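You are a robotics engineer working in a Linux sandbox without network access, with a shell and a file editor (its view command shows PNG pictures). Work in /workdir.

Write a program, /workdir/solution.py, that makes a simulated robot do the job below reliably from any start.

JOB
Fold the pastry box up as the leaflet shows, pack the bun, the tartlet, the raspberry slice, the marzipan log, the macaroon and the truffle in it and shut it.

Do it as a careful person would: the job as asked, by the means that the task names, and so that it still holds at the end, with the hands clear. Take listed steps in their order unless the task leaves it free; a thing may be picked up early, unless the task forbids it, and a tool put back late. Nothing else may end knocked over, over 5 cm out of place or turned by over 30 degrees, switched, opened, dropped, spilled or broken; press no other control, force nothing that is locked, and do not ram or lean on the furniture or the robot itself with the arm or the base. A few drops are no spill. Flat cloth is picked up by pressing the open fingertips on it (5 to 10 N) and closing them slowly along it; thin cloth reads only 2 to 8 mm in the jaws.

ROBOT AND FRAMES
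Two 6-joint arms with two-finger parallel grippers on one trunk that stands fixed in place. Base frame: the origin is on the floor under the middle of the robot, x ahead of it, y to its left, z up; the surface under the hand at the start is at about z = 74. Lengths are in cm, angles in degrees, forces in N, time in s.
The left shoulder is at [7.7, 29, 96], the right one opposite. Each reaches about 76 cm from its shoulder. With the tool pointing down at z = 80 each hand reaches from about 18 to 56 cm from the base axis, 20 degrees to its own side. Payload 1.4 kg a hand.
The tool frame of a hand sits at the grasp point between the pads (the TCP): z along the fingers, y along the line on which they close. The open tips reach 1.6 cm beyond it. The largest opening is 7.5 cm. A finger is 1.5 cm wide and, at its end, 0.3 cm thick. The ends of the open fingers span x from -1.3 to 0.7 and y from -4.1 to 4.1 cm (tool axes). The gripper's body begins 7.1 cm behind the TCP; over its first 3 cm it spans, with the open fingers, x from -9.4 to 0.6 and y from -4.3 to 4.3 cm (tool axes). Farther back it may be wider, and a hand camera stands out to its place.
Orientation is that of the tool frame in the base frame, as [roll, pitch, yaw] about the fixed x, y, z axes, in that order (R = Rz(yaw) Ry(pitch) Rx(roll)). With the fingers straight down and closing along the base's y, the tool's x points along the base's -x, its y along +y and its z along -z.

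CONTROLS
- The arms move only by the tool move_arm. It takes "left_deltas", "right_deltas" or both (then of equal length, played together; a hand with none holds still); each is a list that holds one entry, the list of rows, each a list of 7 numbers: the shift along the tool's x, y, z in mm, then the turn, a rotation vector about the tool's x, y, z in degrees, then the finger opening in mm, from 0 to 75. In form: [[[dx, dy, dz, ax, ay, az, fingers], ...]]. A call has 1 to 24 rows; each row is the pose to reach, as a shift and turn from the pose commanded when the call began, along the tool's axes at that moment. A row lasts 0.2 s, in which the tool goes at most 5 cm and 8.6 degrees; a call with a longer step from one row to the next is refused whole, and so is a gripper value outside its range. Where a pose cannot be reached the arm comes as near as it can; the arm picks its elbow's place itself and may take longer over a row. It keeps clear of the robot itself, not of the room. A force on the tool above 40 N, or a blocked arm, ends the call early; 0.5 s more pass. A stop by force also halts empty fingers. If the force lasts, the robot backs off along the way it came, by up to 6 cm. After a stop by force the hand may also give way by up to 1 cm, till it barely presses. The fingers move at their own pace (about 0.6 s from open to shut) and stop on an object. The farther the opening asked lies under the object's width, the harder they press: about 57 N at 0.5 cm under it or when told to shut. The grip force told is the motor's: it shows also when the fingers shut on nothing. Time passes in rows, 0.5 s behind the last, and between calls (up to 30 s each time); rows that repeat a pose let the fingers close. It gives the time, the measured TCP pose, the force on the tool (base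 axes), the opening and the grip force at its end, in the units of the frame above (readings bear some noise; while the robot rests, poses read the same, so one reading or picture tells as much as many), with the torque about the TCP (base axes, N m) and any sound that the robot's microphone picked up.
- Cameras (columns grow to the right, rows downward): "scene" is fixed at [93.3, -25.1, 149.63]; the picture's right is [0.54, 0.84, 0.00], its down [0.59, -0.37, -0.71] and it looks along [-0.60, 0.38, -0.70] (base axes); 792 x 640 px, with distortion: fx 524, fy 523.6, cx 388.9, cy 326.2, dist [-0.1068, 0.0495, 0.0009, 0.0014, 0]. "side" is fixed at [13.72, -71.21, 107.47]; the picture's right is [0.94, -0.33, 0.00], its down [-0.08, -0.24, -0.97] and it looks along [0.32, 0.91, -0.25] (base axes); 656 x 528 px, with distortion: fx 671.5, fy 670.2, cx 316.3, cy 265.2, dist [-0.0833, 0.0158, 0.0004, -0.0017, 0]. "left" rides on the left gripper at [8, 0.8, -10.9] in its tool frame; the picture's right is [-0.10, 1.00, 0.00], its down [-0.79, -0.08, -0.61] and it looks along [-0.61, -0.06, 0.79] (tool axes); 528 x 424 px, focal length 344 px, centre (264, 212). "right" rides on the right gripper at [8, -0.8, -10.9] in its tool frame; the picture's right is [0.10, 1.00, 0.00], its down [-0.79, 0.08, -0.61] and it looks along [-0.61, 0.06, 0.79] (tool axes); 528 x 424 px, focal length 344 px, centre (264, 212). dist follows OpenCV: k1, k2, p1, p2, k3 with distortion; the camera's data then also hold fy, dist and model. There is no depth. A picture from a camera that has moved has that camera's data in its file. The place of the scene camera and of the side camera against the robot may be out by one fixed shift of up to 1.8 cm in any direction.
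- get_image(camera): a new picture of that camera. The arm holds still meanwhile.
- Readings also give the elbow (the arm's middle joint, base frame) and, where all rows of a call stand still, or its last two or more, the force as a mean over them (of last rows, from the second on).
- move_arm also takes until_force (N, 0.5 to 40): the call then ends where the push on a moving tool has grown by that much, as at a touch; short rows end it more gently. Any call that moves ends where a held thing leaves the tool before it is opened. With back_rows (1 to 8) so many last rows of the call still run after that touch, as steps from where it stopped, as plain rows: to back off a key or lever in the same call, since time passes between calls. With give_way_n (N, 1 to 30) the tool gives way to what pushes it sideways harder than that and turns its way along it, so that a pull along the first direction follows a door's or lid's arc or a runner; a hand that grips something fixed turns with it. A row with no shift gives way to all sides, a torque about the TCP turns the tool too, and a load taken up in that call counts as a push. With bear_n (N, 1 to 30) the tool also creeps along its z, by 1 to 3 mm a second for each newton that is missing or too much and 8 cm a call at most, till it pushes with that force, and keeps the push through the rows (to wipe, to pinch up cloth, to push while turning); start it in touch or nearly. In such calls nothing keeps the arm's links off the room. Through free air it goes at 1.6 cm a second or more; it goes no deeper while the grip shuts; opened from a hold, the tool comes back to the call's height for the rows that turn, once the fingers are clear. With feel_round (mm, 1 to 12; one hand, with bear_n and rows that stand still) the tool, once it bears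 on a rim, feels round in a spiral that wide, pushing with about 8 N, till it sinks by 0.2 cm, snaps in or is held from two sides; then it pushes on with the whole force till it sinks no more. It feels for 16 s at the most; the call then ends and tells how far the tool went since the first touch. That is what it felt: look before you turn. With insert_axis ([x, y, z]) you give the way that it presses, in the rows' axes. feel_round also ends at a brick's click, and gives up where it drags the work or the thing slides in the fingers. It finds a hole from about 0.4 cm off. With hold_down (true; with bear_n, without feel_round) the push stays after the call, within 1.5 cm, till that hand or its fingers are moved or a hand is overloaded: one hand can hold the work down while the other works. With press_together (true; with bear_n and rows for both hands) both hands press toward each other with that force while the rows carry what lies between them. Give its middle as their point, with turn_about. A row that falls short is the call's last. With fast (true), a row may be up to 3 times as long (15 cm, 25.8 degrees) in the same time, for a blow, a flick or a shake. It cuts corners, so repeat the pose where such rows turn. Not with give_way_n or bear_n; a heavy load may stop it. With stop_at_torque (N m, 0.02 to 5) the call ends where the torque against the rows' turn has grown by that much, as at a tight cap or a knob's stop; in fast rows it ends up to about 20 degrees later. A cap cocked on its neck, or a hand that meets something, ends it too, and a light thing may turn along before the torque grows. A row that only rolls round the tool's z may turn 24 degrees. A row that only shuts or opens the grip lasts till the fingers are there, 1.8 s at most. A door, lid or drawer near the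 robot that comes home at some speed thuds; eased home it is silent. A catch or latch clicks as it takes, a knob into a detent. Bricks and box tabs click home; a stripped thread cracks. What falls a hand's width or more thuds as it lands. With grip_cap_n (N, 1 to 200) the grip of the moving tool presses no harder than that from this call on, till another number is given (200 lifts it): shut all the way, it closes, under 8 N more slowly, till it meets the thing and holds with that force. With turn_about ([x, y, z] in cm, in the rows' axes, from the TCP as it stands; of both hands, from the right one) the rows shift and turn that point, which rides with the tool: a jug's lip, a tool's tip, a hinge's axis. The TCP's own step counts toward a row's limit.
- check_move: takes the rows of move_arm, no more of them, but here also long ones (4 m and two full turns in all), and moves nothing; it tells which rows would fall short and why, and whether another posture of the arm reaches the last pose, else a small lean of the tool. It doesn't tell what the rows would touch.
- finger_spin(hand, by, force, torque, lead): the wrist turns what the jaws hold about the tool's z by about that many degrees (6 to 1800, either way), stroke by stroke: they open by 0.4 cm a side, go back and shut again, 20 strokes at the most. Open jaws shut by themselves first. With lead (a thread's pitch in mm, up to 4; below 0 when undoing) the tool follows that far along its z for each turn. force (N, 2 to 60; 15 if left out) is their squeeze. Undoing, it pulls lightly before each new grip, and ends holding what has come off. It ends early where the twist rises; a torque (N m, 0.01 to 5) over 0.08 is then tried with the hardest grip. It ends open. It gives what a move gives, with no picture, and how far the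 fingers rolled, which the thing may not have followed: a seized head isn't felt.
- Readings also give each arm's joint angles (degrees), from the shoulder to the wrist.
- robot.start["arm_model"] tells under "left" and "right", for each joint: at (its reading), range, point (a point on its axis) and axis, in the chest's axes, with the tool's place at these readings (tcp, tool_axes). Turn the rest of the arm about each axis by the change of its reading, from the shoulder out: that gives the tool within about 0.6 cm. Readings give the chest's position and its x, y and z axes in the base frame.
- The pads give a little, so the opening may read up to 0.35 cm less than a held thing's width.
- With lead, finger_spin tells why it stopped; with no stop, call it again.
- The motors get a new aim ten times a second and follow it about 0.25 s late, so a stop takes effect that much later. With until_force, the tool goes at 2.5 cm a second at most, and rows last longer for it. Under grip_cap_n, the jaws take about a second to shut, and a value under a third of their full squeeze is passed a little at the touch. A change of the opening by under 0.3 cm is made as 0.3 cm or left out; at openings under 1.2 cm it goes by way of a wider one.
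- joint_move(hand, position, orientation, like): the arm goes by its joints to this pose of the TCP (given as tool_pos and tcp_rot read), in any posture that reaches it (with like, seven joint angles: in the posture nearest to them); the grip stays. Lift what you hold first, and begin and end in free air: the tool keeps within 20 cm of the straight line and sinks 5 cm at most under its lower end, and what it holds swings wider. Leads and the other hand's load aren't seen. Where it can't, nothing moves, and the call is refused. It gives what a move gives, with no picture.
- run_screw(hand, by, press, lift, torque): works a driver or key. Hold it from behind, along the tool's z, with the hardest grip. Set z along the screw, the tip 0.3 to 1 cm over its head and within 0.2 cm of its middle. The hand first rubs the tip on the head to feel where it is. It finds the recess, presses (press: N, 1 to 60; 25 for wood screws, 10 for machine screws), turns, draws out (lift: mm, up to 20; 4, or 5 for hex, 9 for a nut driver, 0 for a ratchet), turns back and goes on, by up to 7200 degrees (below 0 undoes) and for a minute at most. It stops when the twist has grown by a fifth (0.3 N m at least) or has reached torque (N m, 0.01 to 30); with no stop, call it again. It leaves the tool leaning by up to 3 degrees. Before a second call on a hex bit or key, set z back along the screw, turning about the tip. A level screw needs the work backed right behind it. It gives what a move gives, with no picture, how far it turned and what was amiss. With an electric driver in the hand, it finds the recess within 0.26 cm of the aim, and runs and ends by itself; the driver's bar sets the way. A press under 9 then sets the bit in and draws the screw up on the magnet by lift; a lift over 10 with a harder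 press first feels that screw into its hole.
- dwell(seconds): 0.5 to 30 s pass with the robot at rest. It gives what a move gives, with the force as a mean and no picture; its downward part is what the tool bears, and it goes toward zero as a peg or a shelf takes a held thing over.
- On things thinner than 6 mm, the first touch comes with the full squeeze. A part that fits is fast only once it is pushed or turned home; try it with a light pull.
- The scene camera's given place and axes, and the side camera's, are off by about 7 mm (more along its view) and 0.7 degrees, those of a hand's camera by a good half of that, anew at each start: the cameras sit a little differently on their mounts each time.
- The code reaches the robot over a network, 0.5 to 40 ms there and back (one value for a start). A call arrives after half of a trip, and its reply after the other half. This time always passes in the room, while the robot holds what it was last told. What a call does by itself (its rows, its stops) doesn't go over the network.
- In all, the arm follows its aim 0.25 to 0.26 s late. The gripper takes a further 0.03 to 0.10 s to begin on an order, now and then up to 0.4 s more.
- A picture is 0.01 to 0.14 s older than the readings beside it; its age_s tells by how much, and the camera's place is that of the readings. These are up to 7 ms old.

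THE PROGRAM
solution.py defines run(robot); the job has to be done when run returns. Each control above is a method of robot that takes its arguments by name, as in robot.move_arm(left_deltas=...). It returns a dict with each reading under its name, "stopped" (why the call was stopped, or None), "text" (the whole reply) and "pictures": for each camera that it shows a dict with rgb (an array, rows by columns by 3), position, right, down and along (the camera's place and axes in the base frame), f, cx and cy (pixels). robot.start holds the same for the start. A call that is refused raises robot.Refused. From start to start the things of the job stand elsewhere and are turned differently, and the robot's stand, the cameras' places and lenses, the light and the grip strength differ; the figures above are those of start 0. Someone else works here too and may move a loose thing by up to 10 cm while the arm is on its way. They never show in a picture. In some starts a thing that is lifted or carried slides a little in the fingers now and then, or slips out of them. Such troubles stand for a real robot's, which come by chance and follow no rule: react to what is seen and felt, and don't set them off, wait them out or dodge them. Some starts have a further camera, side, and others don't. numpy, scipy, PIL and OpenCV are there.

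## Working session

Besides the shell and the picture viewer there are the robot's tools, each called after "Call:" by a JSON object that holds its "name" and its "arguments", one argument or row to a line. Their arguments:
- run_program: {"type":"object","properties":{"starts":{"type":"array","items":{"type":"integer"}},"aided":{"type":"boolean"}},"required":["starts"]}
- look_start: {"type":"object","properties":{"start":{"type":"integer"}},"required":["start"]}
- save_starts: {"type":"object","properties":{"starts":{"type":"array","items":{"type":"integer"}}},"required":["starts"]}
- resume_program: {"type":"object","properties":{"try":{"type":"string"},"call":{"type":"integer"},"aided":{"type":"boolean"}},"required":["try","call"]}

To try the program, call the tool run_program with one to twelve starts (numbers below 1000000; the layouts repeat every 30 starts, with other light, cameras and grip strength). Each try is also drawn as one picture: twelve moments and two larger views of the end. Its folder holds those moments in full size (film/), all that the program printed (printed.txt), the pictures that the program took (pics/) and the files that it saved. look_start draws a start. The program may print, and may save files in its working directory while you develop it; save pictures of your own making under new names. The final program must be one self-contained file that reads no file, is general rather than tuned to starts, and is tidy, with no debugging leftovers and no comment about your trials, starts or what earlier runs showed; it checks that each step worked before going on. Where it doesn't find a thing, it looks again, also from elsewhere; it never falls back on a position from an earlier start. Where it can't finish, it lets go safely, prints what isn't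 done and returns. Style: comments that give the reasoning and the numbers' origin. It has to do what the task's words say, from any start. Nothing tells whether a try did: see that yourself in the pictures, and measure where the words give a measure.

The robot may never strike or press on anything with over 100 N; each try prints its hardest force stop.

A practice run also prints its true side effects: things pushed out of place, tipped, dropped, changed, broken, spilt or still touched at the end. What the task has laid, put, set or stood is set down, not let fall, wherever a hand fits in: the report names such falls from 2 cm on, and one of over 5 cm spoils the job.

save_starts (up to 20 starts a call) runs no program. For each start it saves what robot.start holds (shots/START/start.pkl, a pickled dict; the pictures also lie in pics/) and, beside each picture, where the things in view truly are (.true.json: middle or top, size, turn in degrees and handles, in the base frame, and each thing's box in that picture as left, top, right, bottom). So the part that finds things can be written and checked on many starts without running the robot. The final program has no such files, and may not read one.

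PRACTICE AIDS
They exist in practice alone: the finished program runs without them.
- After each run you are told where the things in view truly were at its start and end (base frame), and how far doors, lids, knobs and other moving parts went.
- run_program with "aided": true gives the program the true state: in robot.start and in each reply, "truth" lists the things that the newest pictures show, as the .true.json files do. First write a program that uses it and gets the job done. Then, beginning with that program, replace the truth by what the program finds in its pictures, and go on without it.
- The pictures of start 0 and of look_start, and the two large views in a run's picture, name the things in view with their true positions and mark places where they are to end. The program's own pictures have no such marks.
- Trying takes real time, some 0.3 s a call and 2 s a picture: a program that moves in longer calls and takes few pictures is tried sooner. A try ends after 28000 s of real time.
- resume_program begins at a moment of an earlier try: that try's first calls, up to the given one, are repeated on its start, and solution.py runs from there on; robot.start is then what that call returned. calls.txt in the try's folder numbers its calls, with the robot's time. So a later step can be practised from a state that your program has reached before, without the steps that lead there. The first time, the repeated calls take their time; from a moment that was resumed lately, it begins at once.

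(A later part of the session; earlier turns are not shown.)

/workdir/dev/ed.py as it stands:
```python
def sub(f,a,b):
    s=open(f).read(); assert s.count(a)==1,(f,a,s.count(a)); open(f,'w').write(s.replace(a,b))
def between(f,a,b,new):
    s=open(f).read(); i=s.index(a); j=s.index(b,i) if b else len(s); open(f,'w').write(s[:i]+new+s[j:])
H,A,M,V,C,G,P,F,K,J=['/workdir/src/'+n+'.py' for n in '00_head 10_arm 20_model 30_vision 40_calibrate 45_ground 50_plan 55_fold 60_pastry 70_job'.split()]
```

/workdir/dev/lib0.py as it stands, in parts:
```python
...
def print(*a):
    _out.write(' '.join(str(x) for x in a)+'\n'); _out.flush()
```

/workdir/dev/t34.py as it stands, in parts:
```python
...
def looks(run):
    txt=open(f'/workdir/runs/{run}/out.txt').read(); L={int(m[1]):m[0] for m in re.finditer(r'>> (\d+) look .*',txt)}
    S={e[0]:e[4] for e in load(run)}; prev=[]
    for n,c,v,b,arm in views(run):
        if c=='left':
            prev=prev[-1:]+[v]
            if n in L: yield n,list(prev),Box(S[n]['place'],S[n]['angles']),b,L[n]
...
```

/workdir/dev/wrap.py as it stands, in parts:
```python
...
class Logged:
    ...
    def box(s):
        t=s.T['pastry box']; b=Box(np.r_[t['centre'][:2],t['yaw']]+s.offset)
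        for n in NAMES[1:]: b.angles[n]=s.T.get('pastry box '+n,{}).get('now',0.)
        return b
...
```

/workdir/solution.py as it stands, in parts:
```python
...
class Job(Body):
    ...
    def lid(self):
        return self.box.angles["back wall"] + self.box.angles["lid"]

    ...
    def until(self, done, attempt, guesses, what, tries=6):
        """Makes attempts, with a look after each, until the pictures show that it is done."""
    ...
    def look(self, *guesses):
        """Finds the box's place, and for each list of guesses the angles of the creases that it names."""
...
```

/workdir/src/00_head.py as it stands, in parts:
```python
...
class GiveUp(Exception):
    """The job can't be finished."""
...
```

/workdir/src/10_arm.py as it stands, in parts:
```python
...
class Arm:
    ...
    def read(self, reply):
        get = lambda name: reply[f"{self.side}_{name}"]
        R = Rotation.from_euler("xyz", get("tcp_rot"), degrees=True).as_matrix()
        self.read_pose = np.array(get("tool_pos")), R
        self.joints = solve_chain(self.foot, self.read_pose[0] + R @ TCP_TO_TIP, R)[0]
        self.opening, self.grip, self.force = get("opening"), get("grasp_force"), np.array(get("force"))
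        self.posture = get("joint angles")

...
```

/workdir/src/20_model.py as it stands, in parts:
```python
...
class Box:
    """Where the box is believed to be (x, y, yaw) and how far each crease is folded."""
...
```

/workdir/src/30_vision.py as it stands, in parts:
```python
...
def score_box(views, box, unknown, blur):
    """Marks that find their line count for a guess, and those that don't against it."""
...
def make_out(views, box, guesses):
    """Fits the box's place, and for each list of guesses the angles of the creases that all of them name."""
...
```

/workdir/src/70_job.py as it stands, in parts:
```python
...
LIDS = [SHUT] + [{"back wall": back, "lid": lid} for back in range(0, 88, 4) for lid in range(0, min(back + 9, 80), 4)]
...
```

View /tmp/a.png

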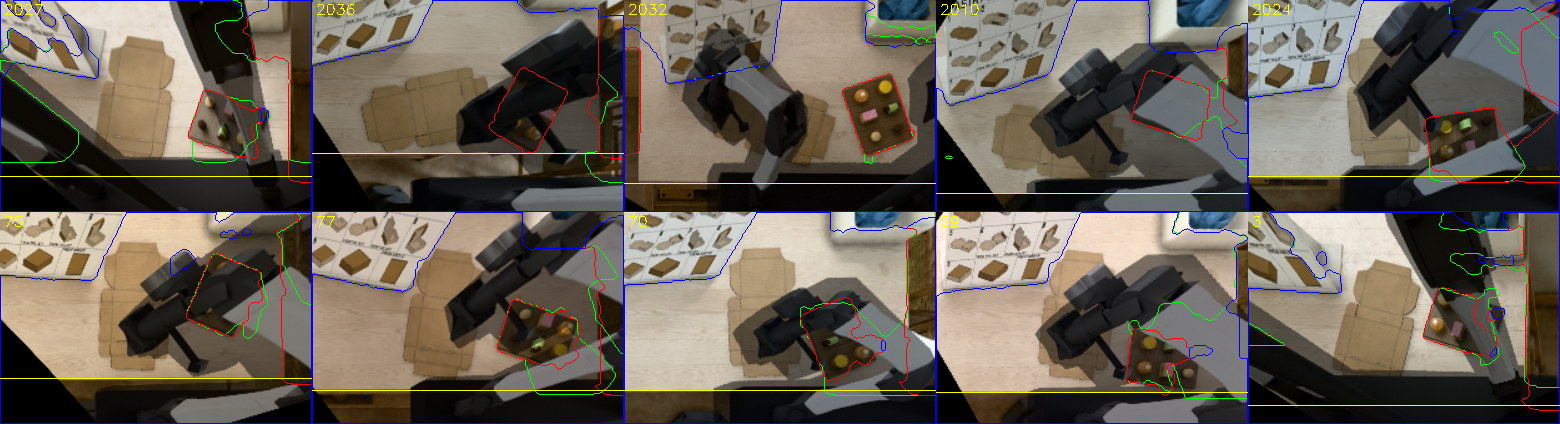

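```bash
cd /workdir; cat > /tmp/v.py <<'E'
__name__='x'
exec(open('/workdir/dev/t34.py').read())
for run in ['099_start%d'%s for s in (2019,2012,2014,2018,2026,2028,2030,2032,2033,2036,2039)]:
    n,vs,b,t,line=list(looks(run))[-1]
    b=make_out(vs,b,[LIDS]).box; W=('left lid wing','right lid wing')
    f=make_out(vs,b,[[{w:a} for a in (90,-20,-5,10)] for w in W])
    print(run,[round(f.box.angles[w]) for w in W],[[round(score_box(vs,Box(b.place,{**b.angles,w:a}),(),3)-score_box(vs,Box(b.place,{**b.angles,w:90}),(),3)) for a in (-20,-5,10)] for w in W],line[-50:])
E
python /tmp/v.py
```

```text
099_start2019 [-9, 82] [[8, 8, 5], [-45, -45, -43]] 0.1,-0.7 B=90/90 L=87/86 LF=82/93 lW=100/-13 s0.70
099_start2012 [82, 82] [[-53, -48, -45], [-19, -19, -19]] 5.6,17.6,-2 err 0.0,0.2,-0.3 B=93/88 L=85/95 s0.89
099_start2014 [84, 75] [[-17, -16, -16], [-49, -46, -44]] @36.3,14.9,3 err 0.1,0.7,0.8 B=88/87 L=90/92 s0.78
099_start2018 [89, 88] [[-58, -57, -56], [-31, -31, -31]] 35.9,16.9,-1 err 0.3,0.4,0.1 B=94/87 L=80/93 s0.87
099_start2026 [80, 84] [[-61, -60, -57], [-31, -31, -30]] ,-2 err 0.4,0.2,0.1 B=93/87 L=83/93 LF=80/87 s0.89
099_start2028 [84, 75] [[-26, -24, -23], [-47, -44, -42]] 35.8,18.0,2 err -0.0,0.4,0.4 B=94/87 L=84/93 s0.84
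099_start2030 [84, 80] [[-27, -25, -24], [-49, -47, -45]] ,-0 err 0.2,0.4,0.2 B=94/87 L=83/93 LF=81/87 s0.90
099_start2032 [81, 78] [[-52, -48, -45], [-33, -32, -33]] rr -0.1,-0.0,-0.1 B=90/87 L=87/92 rBE=104/89 s0.91
099_start2033 [90, 86] [[-35, -33, -31], [-45, -43, -44]] 5.4,17.3,-5 err 0.3,1.6,-0.7 B=96/88 L=82/95 s0.62
099_start2036 [87, 78] [[-13, -11, -10], [-45, -43, -42]] 5,4 err 0.2,0.4,0.5 B=91/87 L=87/92 LF=79/88 s0.83
099_start2039 [91, 86] [[-61, -60, -58], [-30, -29, -29]] 5.3,16.5,-0 err 0.2,0.3,-0.1 B=93/87 L=80/93 s0.86
```

```bash
cd /workdir; for f in runs/0[6-9]*/out.txt; do n=$(grep -c ">> [0-9]* shut_lid" $f); if [ $n -ge 1 ]; then echo -n "$(basename $(dirname $f) | sed 's/_start/:/')[$(grep -A40 "shut_lid" $f | grep ">> [0-9]* look" | grep -o "B=[0-9/]* L=[0-9/-]*" | sed 's/[BL]=//g' | tr '\n' ';')] "; fi; done
```

```text
065:22[59/52 51/52;53/52 50/52;68/52 39/53;19/13 48/55;60/13 25/77;] 066:14[] 066:22[41/43 7/5;41/42 7/5;40/42 7/5;40/41 6/5;39/41 7/5;] 066:26[] 066:3[43/42 7/8;43/41 7/8;42/41 7/8;40/40 8/8;38/40 11/8;] 071:14[99/87 78/92;] 072:14[98/87 80/93;] 073:58[92/87 86/93;] 073:59[94/87 84/93;] 081:33[93/87 82/92;] 081:38[93/88 83/94;] 081:39[94/87 83/92;] 081:41[92/88 86/94;] 081:42[91/88 87/94;] 081:43[96/87 82/93;] 081:44[94/87 82/92;] 081:48[95/90 83/92;] 081:53[95/88 83/94;] 081:54[94/87 80/93;] 081:56[39/38 7/8;93/87 86/93;] 082:60[90/87 87/94;] 082:62[94/87 80/93;] 082:64[94/87 78/93;] 082:66[92/87 84/93;] 082:67[93/87 83/93;] 082:75[90/87 86/93;] 082:76[93/87 84/93;] 082:77[95/87 82/94;] 082:79[93/87 85/93;] 096:2010[94/87 84/93;] 096:2016[94/87 83/93;] 096:2017[93/87 83/93;] 096:2018[94/87 80/93;] 096:2021[93/88 84/94;] 096:2022[93/88 84/94;] 096:2023[94/87 84/93;] 096:2024[95/87 82/93;] 096:2025[95/87 81/93;] 099:2012[93/88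 85/95;] 099:2014[88/87 90/92;] 099:2018[94/87 80/93;] 099:2019[90/90 87/86;] 099:2026[93/87 83/93;] 099:2028[94/87 84/93;] 099:2030[94/87 83/93;] 099:2032[90/87 87/92;] 099:2033[96/88 82/95;] 099:2036[91/87 87/92;] 099:2039[93/87 80/93;] 
```

```bash
cd /workdir; ls src dev | head -120; wc -l src/*.py
```

```text
dev:
build.py
build2.py
cal1.py
cal2.py
cal3.py
cals.py
cmds.py
draw.py
dups.py
dv.py
e1.py
e10.py
e11.py
e2.py
e3.py
e4.py
e5.py
e6.py
e7.py
e8.py
e9.py
ed.py
feas.py
feas2.py
fitk.py
fr.py
kin0.py
l.sh
lag.py
latch.py
lib0.py
lib1.py
lib2.py
lk.py
locks.py
looks.py
mont.py
off.py
old_30_vision.py
old_50_fold.py
old_60_pastry.py
old_xlib.py
p2.py
pdata.py
pics.py
pinches.py
pload.py
rect0.py
rect1.py
rect2.py
s.sh
stops.py
sum.py
t1.py
t10.py
t11.py
t12.py
t13.py
t14.py
t15.py
t16.py
t17.py
t18.py
t19.py
t2.py
t20.py
t21.py
t22.py
t23.py
t24.py
t25.py
t26.py
t27.py
t28.py
t29.py
t3.py
t30.py
t31.py
t32.py
t33.py
t34.py
t35.py
t36.py
t37.py
t38.py
t39.py
t4.py
t40.py
t41.py
t5.py
t50.py
t51.py
t52.py
t53.py
t54.py
t55.py
t56.py
t57.py
t58.py
t59.py
t6.py
t60.py
t61.py
t62.py
t63.py
t64.py
t65.py
t66.py
t67.py
t7.py
t8.py
t9.py
top.py
top2.py
tr.py
vis0.py
wrap.py
wrapl.py
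x1.py
    73 src/00_head.py
   276 src/10_arm.py
   146 src/20_model.py
   267 src/30_vision.py
    87 src/40_calibrate.py
    80 src/45_ground.py
    84 src/50_plan.py
   513 src/55_fold.py
   182 src/60_pastry.py
   153 src/65_pack.py
   484 src/70_job.py
    26 src/80_run.py
  2371 total
```

```bash
cd /workdir; cat src/70_job.py src/80_run.py
```

```text
# ----------------------------------------------------------------------------------------- the job

def sweep(name, top=102):
    return [{name: angle} for angle in range(0, top, 3)]


SIDES = "left side", "right side"
LOCKED = {"front wall": 90, "wall top": 82, "inner wall": 98,
          **dict.fromkeys((*SIDES, "left front ear", "right front ear"), 90)}
HOOKS = (45, 0), (53, 0), (61, 0), (68, 2), (68, 10), (68, 20), (68, 30), (68, 40), (68, 50)
FRONTS = [LOCKED] + [{"front wall": front, "wall top": top, "inner wall": inner}
                     for front in range(0, 90, 5) for top, inner in HOOKS]
# The wings must stand square to pass inside the side walls; the lid's flap gets a finger's help.
LID_FOLDS = {"left lid wing": 86, "right lid wing": 86, "lid flap": 74}
SHUT = {"back wall": 88, "lid": 91}
LIDS = [SHUT] + [{"back wall": back, "lid": lid} for back in range(0, 88, 4) for lid in range(0, min(back + 9, 80), 4)]


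class Job(Body):
    def __init__(self, robot):
        super().__init__(robot)
        self.box = self.mount = self.ground = None
        self.pastries = {}           # where each was last seen or put
        self.doubted = []            # the spots from which a thing didn't look as expected
        self.checked = False         # whether a look has just shown that the box has stayed
        self.shortfall = 0           # how much farther off than they look the pastries have turned out to be

    # ------------------------------------------------------------------------------------ moving

    def hook(self):
        return self.box.angles["wall top"] + self.box.angles["inner wall"]

    def lid(self):
        return self.box.angles["back wall"] + self.box.angles["lid"]

    def height(self):
        """How high the hands travel."""
        return max(11, self.box.marks()[:, 2].max() + 5) if self.box else 11

    def fits(self, arm, step, spare=3):
        return arm.margin(*self.box.step(step)[:2]) > spare

    def act(self, arm, steps, pace=0.7, **options):
        self.move(arm, [self.box.step(step) for step in steps], pace, **options)

    def park(self, arm, aside=40):
        """Up and off to the arm's own side.  If the other arm bars the way, that one goes first."""
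        def withdraw(arm, aside):
            out = turn(UP, aside if arm is self.left else -aside) @ X
            goal = Step(arm.foot + 24 * out, pointing_down(np.cross(UP, out)), 0)
            if np.linalg.norm(arm.pose()[0] - goal.tip) > 3:
                self.travel(arm, goal, self.height(), grip_cap_n=FREE_GRIP)

        try:
            withdraw(arm, aside)
        except Trouble:
            with suppress(Trouble):
                withdraw(self.left if arm is self.right else self.right, 40)
            withdraw(arm, aside)

    def doubt(self, spot, why):
        """A picture on the way doesn't show a thing where it should be.  If a closer look has just
        brought the hand back to the same spot, that picture is overruled."""
        if all(np.linalg.norm(spot - other) > 1.5 for other in self.doubted[-3:]):
            self.doubted.append(spot)
            raise Trouble(why)

    def approach(self, arm, step, check=True):
        """To a pose near the box, with a last picture on the way: it tells whether the box is still
        there, and takes out what the calibration leaves in this posture."""
        hover = self.box.step(hovering(step))
        self.travel(arm, hover, self.height(), grip_cap_n=FREE_GRIP)
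        if check:
            fit = fit_box([self.view(arm)], self.box, blurs=(5, 3.5, 2.5, 2, 1.5), roam=0.25)
            if fit.support > 0.55 and np.linalg.norm((fit.box.place - self.box.place)[:2]) < 0.8:
                self.box = fit.box
            elif fit.count > 50:
                self.doubt(hover.tip, "the box seems to have been moved")
        self.act(arm, [step], 0.6)
        self.settle(arm, self.box.step(step))

    def retreat(self):
        """Lets go of whatever the hands hold, and draws them back the way they point.  Once they have
        room they open wide, lest a folded wall spring apart between them and come along."""
        for arm in (self.right, self.left):
            for _ in range(3):
                tip, R = arm.pose()
                if tip[2] > TABLE + self.height() - 2:
                    break
                loose, wide = (min(arm.opening + 2, 7.5), 7.5) if arm.opening > 0.08 else (0, 0)
                back = lambda far, up, opening: Step(tip - far * R[:, 2] + up * UP, R, opening)
                with suppress(Trouble):
                    self.move(arm, [back(0, 0.3, loose)] * 4 + [back(2, 0.3, loose)] + [back(2, 0.3, wide)] * 3
                              + [back(5, 0, wide), back(5, 3, wide)], 0.4, grip_cap_n=FREE_GRIP)
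                    break

    def until(self, done, attempt, guesses, what, tries=6):
        """Makes attempts, with a look after each, until the pictures show that it is done."""
        for _ in range(tries):
            if done():
                return
            try:
                attempt()
            except Trouble:
                self.retreat()
            self.look(*guesses)
        if not done():
            raise GiveUp(what)

    # ----------------------------------------------------------------------------------- looking

    def view(self, arm=None):
        """A new picture from that hand's camera, or else from the scene camera."""
        camera = arm.side if arm else "scene"
        reply = self.robot.get_image(camera=camera)
        self.heard += reply["text"]
        return View(reply["pictures"][camera], arm, [a for a in (self.left, self.right) if a is not arm], self.mount)

    def survey(self, target, wanted, shunned=()):
        """Two pictures of the target from the left hand that show the wanted points, as far apart as may be
        along both axes of the box, so that no edge moves along both lines of sight."""
        arm, marks, poses = self.left, self.box.point(self.box.marks()[::4]), []
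        for azimuth, lean, distance in grid(np.arange(0, 360, 15), (-10, 0, 14), (33, 40)):
            step = sighting(arm, target, azimuth, lean, distance)
            hand, eye = hand_points(arm, step), step.tip + step.R @ arm.camera_place
            if (arm.margin(step.tip, step.R) > 4 and np.linalg.norm(hand[:, None] - marks, axis=2).min() > 5
                    and self.ground.room_for(np.zeros((1, 3)), hand - TABLE * UP)[0] > 4
                    and all(np.linalg.norm(step.tip - view.tip) > 6 for view in shunned)):
                shown = in_picture((wanted - eye) @ step.R @ arm.camera_axes).mean()
                poses.append((step, unit(target - eye) @ self.box.R * (33 / distance) ** 0.5, shown))
        if not poses:
            return []
        steps, ways, shown = zip(*poses)
        worth = np.prod(abs(np.array(ways)[:, None] - ways)[..., :2], -1) * (np.outer(shown, shown) + 0.01) ** 2
        views = []
        for step in sorted((steps[k] for k in np.unravel_index(worth.argmax(), worth.shape)),
                           key=lambda step: abs(arm.joints_for(step.tip, step.R)[0] - arm.joints).max()):
            with suppress(Trouble):
                self.travel(arm, step, self.height(), grip_cap_n=FREE_GRIP)
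            views.append(self.view(arm))
        return views

    def look(self, *guesses):
        """Finds the box's place, and for each list of guesses the angles of the creases that it names."""
        creases = [name for group in guesses for name in group[-1]]
        spot = np.mean([crease_of(name)[0] for name in creases or ["base"]], 0) * 0.6 + 2 * UP
        panels = [NAMES.index(name) for name in carried_by(creases or ["base"])]
        wanted = np.isin(MARK_PANEL, panels) & (MARK_KIND == CUT)
        with suppress(Trouble):
            self.park(self.right)
        views, box = [], self.box
        for attempt in range(4):
            views = views[-2:] + self.survey(box.point(spot), box.point(box.marks()[wanted]), views)
            fit = make_out(views, box, guesses)
            if fit.support > 0.55 and fit.doubt[:2].max() < 0.3:
                self.box = fit.box
                return
            if fit.support > 0.5:
                box = Box(fit.box.place, box.angles)
            if attempt % 2 == 0 and fit.support <= 0.5:   # it may have been moved far: ask the scene camera
                with suppress(Trouble):
                    self.park(self.left)
                box = self.box = find_box([self.view()], box, 15, 60, 1.2, creases, play=(0.01, 0.01)).box
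                views = []
        raise GiveUp("the box can't be made out")

    def calibrate(self, arm, doubt, outliers):
        """Gives the pictures that it took, if all but the outliers agree."""
        views = []
        for step in calibration_steps(arm, self.box):
            with suppress(Trouble):
                self.travel(arm, step, self.height())
            views.append(self.view(arm))
        box = calibrate_from(arm, views, self.box, doubt, outliers)
        self.box = box or self.box
        return views if box else []

    def get_bearings(self):
        """Finds the blank, calibrates the left arm and the scene camera on it, and maps the table."""
        views = [View(self.robot.start["pictures"]["scene"], None, (self.left, self.right))]
        for aside, outliers in ((40, 1), (15, 2), (30, 2), (0, 3)):
            self.park(self.right, aside)
            views.append(self.view())
            first = find_box(views[-1:], Box((40, 17, 0)), 30, 180, 1.5, play=(0.01, 0.01))
            self.box = first.box.copy()
            hand_views = self.calibrate(self.left, [1.5] * 3, outliers) if first.support > 0.45 else []
            self.park(self.left)
            self.park(self.right, -15)
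            views.append(self.view())
            again = fit_box(views[-1:], first.box, play=(0.01, 0.01))
            if hand_views and again.support > 0.45 and np.linalg.norm((again.box.place - first.box.place)[:2]) < 1:
                break
        else:
            raise GiveUp("the blank can't be made out")
        # The scene camera's true pose is the one from which the blank shows where the hand has found it.
        view, R = views[-1], self.box.R @ again.box.R.T
        view.eye, view.axes = self.box.origin + R @ (view.eye - again.box.origin), R @ view.axes
        fit = fit_box([view], self.box, play=(0.8, 2), roam=0.01)
        self.mount = fit.eye, fit.axes
        for view in views:
            view.eye, view.axes = self.mount
        self.ground = Ground(views, hand_views, self.box)
        self.park(self.right)

    # ----------------------------------------------------------------------------------- sliding

    def make_room(self, *needs):
        """Slides the box to where it suits the needs, unless it does already.  Gives the way for each.
        A slide ends up to 0.7 cm off its aim, so in a tight place the next one would do no better."""
        for enough in (0.55, 0.2, 0.05, -np.inf):
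            worth, ways = comfort(self.ground, self.box, self.box.place[None], needs)
            walls = self.handles((0, -4, 4))
            if worth[0] > enough or not walls:
                break
            grips = [hinge.gripping(angle, 0, 2.5) for hinge, angle in walls]
            best, grip, path = plan_slide(self.ground, self.box, self.left, grips, needs)
            if best < worth[0] + 0.25 or worth[0] > 0.2 and np.linalg.norm((path[-1] - path[0]) * [1, 1, 0.3]) < 2:
                break
            try:
                self.slide(*walls[grip], path)
            except Trouble:
                self.retreat()
            self.look()
        return [way[0] for way in ways]

    def handles(self, offsets):
        """Grips on the side walls that stand.  They fold a wall a little further in, since one that is
        held open keeps that."""
        return [(hinge._replace(point=tuple(hinge.point + along * Y)), min(self.box.angles[name] + 6, 90))
                for name in SIDES for hinge in hinges(name) for along in offsets if self.box.angles[name] > 45]

    def take_side(self, hinge, angle):
        self.approach(self.left, hinge.gripping(angle, 3.4, 6.5))
        self.act(self.left, [hinge.gripping(angle, 3.4, 2.5)] + [hinge.gripping(angle, 0, 2.5)] * 4, 0.5)
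        if self.left.opening < 0.08:
            raise Trouble("the fingers missed the side wall")

    def slide(self, hinge, angle, path):
        """Takes the box by a side wall and slides it along the path."""
        arm, at = self.left, lambda opening, depth=2.5: hinge.gripping(angle, opening, depth)
        self.park(self.right)
        self.take_side(hinge, angle)
        self.move(arm, [Box(place).step(at(0)) for place in path])
        self.box.place = path[-1]
        self.settle(arm, self.box.step(at(0)))
        self.act(arm, [at(3)] * 3 + [at(3, 8)])

    # ------------------------------------------------------------------------------- the folds

    def flap_need(self, name, stage, top=134):
        """The poses for a flap that is still flat (stage 0), raised a little (1) or standing (2)."""
        length, top = FLAPS[name][2], 118 if "wing" in name or name == "wall top" else top
        poses = [lambda h: pinch_poses(h, length), lambda h: overfold_poses(h, length, top),
                 lambda h: flatten_poses(h, length)]
        return Need(self.left, {hinge: sum((p(hinge) for p in poses[stage:3 if "wing" in name else 2]), [])
                                for hinge in hinges(name)})

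    def fold_flap(self, name, least):
        """Folds a flap till it rests at `least` or more, or nearly so if the hardest fold is repeated in vain.
        Pinches leave it under 48 degrees and folds in the hand under 85, which spares the looks some false
        matches.  So a wing has to be flattened, too; only one that stands can be straddled for that."""
        length, wing, angle = FLAPS[name][2], "wing" in name, lambda: self.box.angles[name]
        guesses, hardest, jams = sweep(name, 49), 0, 0

        def attempt():
            nonlocal hardest, jams
            stage = 0 if angle() < 17 else 2 if angle() > 62 and wing else 1
            hardest += angle() > 62
            guesses[:] = sweep(name, max((49, 85, 102)[stage], guesses[-1][name] + 1))
            hinge, = self.make_room(self.flap_need(name, stage, min(least / 0.62 + 12, 134)))
            if stage == 0:
                jams += 1                        # unless it gets through
                pinch_up(self, hinge, length, angle(), jams - 1)
                jams -= 1
            elif stage == 1:
                overfold(self, hinge, length, angle(), 141)
            else:
                flatten(self, hinge, length, angle())

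        folded = lambda: angle() >= least - 2 * max(hardest - 1, 0) and (hardest or not wing)
        self.until(folded, attempt, [guesses], f"the {name} isn't folded", 15)

    def fold_sides(self):
        """The side that is easier where the blank lies comes first: it is the handle to slide it by."""
        ease = lambda name: comfort(self.ground, self.box, self.box.place[None], [self.flap_need(name, 0, 95)])[0][0]
        first, second = sorted(SIDES, key=ease, reverse=True)
        self.fold_flap(first, 50)
        for name in (second, first):
            self.fold_flap(name, 78)

    def calibrate_right(self):
        self.make_room(hold_need(self.right, -16.5, -45), *(ear_need(self.left, name) for name in EARS))
        for outliers in (1, 2, 3, 3):
            self.park(self.left)
            if self.calibrate(self.right, [0.01] * 3, outliers):
                return
            self.look()
        raise GiveUp("the right hand can't make out the box")

    def fold_ears(self):
        unfolded = lambda: [name for name in EARS if self.box.angles[name] < (85 if "back" in name else 68)]

        def attempt():
            names = unfolded()
            hold, *flips = self.make_room(hold_need(self.right, -16.5, -45),
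                                          *(ear_need(self.left, name) for name in names))
            self.park(self.left)
            hold_down(self, self.right, hold)
            for name, flip in zip(names, flips):
                fold_ear(self, name, flip)
            let_go(self, self.right, hold)

        self.until(lambda: not unfolded(), attempt, [sweep(name, 112) for name in EARS], "the ears aren't folded in", 5)

    def crease_hook(self):
        def attempt():
            if self.hook() < 34:
                grip, hold, way = self.make_room(*scoop_needs(self))
                self.park(self.left)
                scoop_hook(self, grip, hold, way)
                self.park(self.right)
                let_go(self, self.left, hold)
            else:
                hinge, = self.make_room(self.flap_need("wall top", 1))
                overfold(self, hinge, 5.37, self.hook(), 118, least=2.2)

        self.until(lambda: self.hook() > 54, attempt, [sweep("wall top")], "the inner wall isn't creased", 8)

    def fold_front(self):
        """A wall whose tabs have missed their slots looks locked for a minute or two, so it takes the click, too."""
        angles, guesses = lambda: self.box.angles, [guess for guess in FRONTS if guess["inner wall"] <= 10]

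        def attempt():
            front = angles()["front wall"]
            if front >= 40:
                guesses[:] = FRONTS
            hold, way = self.make_room(hold_need(self.left, 2, 28), front_need(self.right))
            self.park(self.right)
            hold_down(self, self.left, hold)
            (lift_front if front < 17 else raise_front if front < 40 else lock_front)(self, way)
            if "click" in self.heard:            # locking draws the sides upright, which the look must expect
                self.box.angles.update(LOCKED)
            self.park(self.right)
            let_go(self, self.left, hold)

        self.heard = ""
        locked = lambda: angles()["front wall"] > 80 and self.hook() > 165 and "click" in self.heard
        self.until(locked, attempt, [guesses], "the front wall isn't locked", 12)
        self.box.angles.update(LOCKED)

    def fold_back(self):
        def attempt():
            flip, skew, hold, *_ = self.make_room(*lid_needs(self), *pack_needs(self))
            self.park(self.left)
            hold_down(self, self.right, hold)
            if self.lid() < 13:
                lift_lid(self, flip)
            else:
                raise_back(self, skew)
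            let_go(self, self.right, hold)

        self.until(lambda: self.lid() > 40, attempt, [LIDS], "the back wall isn't folded")

    # ---------------------------------------------------------------------------------- packing

    def look_down(self, spot):
        """A picture of the spot between the right hand's open fingers, from as nearly above as the arm can come."""
        arm, marks, poses = self.right, self.box.point(self.box.marks()), []
        for azimuth, lean in grid(np.arange(0, 360, 15), range(-25, 36, 10)):
            step = sighting(arm, np.r_[spot[:2], BOARD_TOP], azimuth, lean, 33)._replace(opening=7.5)
            if arm.margin(step.tip, step.R) > 4 and clearance(arm, step, marks) > 4:
                poses.append((abs(lean + 15) + abs(arm.joints_for(step.tip, step.R)[0][5]) / 20, step))
        if poses:
            with suppress(Trouble):
                self.travel(arm, min(poses, key=lambda pose: pose[0])[1], self.height(), grip_cap_n=FREE_GRIP)
        return self.view(arm)

    def left_out(self):
        """The pastries that the scene camera sees outside the box, in the right arm's reach."""
        for arm in (self.left, self.right):
            self.park(arm)
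        found = find_pastries(self.view(), self.right.foot[:2] + (39, 22), 36, self.box)
        return {name: place for name, place in found.items()
                if place[0] > self.ground.edge and not self.box.holds(place[:3])}

    def spots_for(self, name, everywhere):
        """Where the pastry was last seen, where the scene camera sees it, then the box and the table in reach."""
        if name in self.pastries:
            yield self.pastries[name]
        yield from (place for other, place in self.left_out().items() if other == name)
        if everywhere:
            yield self.box.place
            yield from (self.right.foot + reach * turn(UP, way)[:, 0]
                        for reach in (42, 56, 25) for way in range(-15, 66, 20))

    def locate(self, name, everywhere):
        """A pastry is measured near the middle of a picture.  Those still to be packed are noted on the way."""
        later = list(PASTRIES)[list(PASTRIES).index(name) + 1:]
        for spot in self.spots_for(name, everywhere):
            for _ in range(2):
                found = find_pastries(self.look_down(spot), spot, 20, self.box)
                self.pastries.update({other: place for other, place in found.items()
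                                      if other in later and not self.box.holds(place[:3])})
                if name not in found:
                    break
                if np.linalg.norm(found[name][:2] - spot[:2]) < 5:
                    self.pastries[name] = found[name]
                    return found[name]
                spot = found[name]

    def slot(self, name):
        return np.r_[self.box.point(slot_of(name)[:3]), self.box.place[2] + 90]

    def box_has_stayed(self):
        """The scene camera tells this best; the hand's stands in where an arm is in its way."""
        fits = (fit_box([self.view(arm)], self.box, play=(0.01, 0.01)) for arm in (None, self.right))
        shift = lambda fit: np.linalg.norm((fit.box.place - self.box.place) * [1, 1, 0.1])
        return any(fit.support > 0.57 and fit.count > 50 and shift(fit) < 1 for fit in fits)

    def transfer(self, name, take, put):
        """If the box has been moved meanwhile, the pastry goes back to where it was."""
        place, slot, put = pick_up(self, name, take), self.slot(name), (put[0] + self.box.place[2], put[1])
        trusted, self.checked = self.checked, False
        try:
            carry(self, name, slot, put)
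            if trusted or self.box_has_stayed():
                return set_down(self, name, slot, put)
        except Trouble:
            if emptied(self):
                self.pastries[name] = np.r_[self.right.pose()[0][:2], place[2:]]
                raise
        carry(self, name, place, take)
        set_down(self, name, place, take)
        before = self.box.place
        self.look()
        self.checked = np.linalg.norm((self.box.place - before)[:2]) < 0.7
        raise Trouble("the way into the box wasn't clear")

    def pack(self, name):
        """The walls' shade can hide a pastry.  So one that the fingers have left on the box's floor counts
        as packed unless it is seen elsewhere."""
        placed, self.pastries = False, self.pastries or self.left_out()
        for _ in range(7):
            if not placed:
                self.make_room(*lid_needs(self), *pack_needs(self))
                self.park(self.left)
            place = self.locate(name, everywhere=not placed)
            if place is None:
                if placed:
                    return
                raise GiveUp(f"the {name} can't be found")
            inside = self.box.holds(place[:3])
            if inside and (placed or np.linalg.norm((place - self.slot(name))[:2]) < 1.5):
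                return
            worth, take, put = choose_grip(self, name, place)
            if inside and worth < 0.2:
                return
            if take is None:
                raise GiveUp(f"the {name} is out of reach")
            try:
                placed = False
                self.transfer(name, take, put)
                placed = True
            except Trouble:
                self.retreat()
        raise GiveUp(f"the {name} won't go into the box")

    def pack_strays(self):
        """A last look round, in case one has come out again or the box was moved under it."""
        for name, place in self.left_out().items():
            found = find_pastries(self.look_down(place), place, 5, self.box, 1.5 * SURE)
            if name in found and not self.box.holds(found[name][:3]):
                self.pastries[name] = found[name]
                self.pack(name)

    def shut(self):
        def attempt():
            _, skew, _, way = self.make_room(*lid_needs(self))
            self.park(self.left)
            shut_lid(self, skew, way)

        self.until(lambda: self.lid() > 172, attempt, [LIDS], "the box isn't shut", 5)


def run(robot):
    job = Job(robot)
    steps = [("find the blank", job.get_bearings), ("fold the sides", job.fold_sides),
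             ("calibrate the right arm", job.calibrate_right), ("fold the ears", job.fold_ears),
             ("crease the inner wall", job.crease_hook), ("lock the front wall", job.fold_front),
             *((f"fold the {name}", partial(job.fold_flap, name, least)) for name, least in LID_FOLDS.items()),
             ("fold the back wall", job.fold_back),
             *((f"pack the {name}", partial(job.pack, name)) for name in PASTRIES),
             ("check that all are packed", job.pack_strays), ("shut the box", job.shut)]
    # Each step goes by what it sees, so after a mishap it can simply begin again.
    mishaps = 0
    while steps:
        try:
            steps[0][1]()
            steps.pop(0)
        except (Trouble, GiveUp) as reason:
            job.retreat()
            mishaps += 1
            if isinstance(reason, GiveUp) or mishaps > 6:
                print(f"Stopped: {reason}.  Not done: {', '.join(what for what, _ in steps)}.")
                break
    else:
        print("The box is folded, packed and shut.")
    for arm in (job.right, job.left):
        with suppress(Trouble):
            job.park(arm)
```

```bash
cd /workdir; cat > /tmp/e.py <<'EOF'
exec(open('dev/ed.py').read())
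sub(J, '''        self.until(lambda: self.lid() > 172, attempt, [LIDS], "the box isn't shut", 5)
''', '''        # A lid whose flap has missed the box springs up again by 60 degrees or more.
        self.until(lambda: self.lid() > 167, attempt, [LIDS], "the box isn't shut", 5)
        self.look(*([{wing: angle} for angle in (90, -20, -5, 10)] for wing in WINGS))
        if min(self.box.angles[wing] for wing in WINGS) < 45:
            raise GiveUp("a wing of the lid is left outside")
''')
sub(J, '''LID_FOLDS = {"left lid wing": 86, "right lid wing": 86, "lid flap": 74}
''', '''WINGS = "left lid wing", "right lid wing"
LID_FOLDS = {**dict.fromkeys(WINGS, 86), "lid flap": 74}
''')
EOF
python /tmp/e.py; python dev/wrapl.py; python dev/dups.py; cat src/*.py > solution.py; python -c "import ast;ast.parse(open('solution.py').read())"; wc solution.py; cat src/00_head.py
```

```text
dups []
unused ['HOOKS', 'half_planes', 'run']
  2376  16733 125438 solution.py
"""Fold the pastry box, pack six pastries in it and shut it.

Units are cm, degrees, N and N m.  A hand's pose is that of the point midway between the ends of its
fingertips, in the base frame, as corrected by the calibration that the program makes at its start.
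"""
import re
from collections import namedtuple
from contextlib import suppress
from functools import partial

import cv2
import numpy as np
from scipy.ndimage import distance_transform_edt
from scipy.sparse import coo_matrix
from scipy.sparse.csgraph import dijkstra
from scipy.spatial.transform import Rotation

TABLE = 74.0                      # the task's figure; the calibration takes up what it is out by
X, Y, UP = np.eye(3)
DOWN = np.diag([-1.0, 1.0, -1.0])  # the tool's axes with the fingers straight down


class Trouble(Exception):
    """A step went wrong in a way that another attempt may mend."""


class GiveUp(Exception):
    """The job can't be finished."""


def unit(v):
    v = np.asarray(v, float)
    return v / np.linalg.norm(v)


def turn(axis, degrees):
    return cv2.Rodrigues(np.radians(degrees) * np.asarray(axis, float))[0]


def turn_vector(R):
    return Rotation.from_matrix(R).as_rotvec(degrees=True)


def rotations(axis, degrees):
    """Turns about a unit axis, for an array of angles."""
    x, y, z = axis
    K, angle = np.array([[0, -z, y], [z, 0, -x], [-y, x, 0]]), np.radians(degrees)[..., None, None]
    return np.eye(3) + np.sin(angle) * K + (1 - np.cos(angle)) * (K @ K)


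def sin(degrees):
    return np.sin(np.radians(degrees))


def cos(degrees):
    return np.cos(np.radians(degrees))


def wrap(degrees):
    return (degrees + 180) % 360 - 180


def grid(*axes):
    """All combinations of the given values, one to a row."""
    return np.stack(np.meshgrid(*axes, indexing="ij"), -1).reshape(-1, len(axes))


def pointing_down(closing):
    """The tool's axes with the fingers straight down, closing along the given level direction."""
    y = unit(closing)
    return np.column_stack([np.cross(y, -UP), y, -UP])
```

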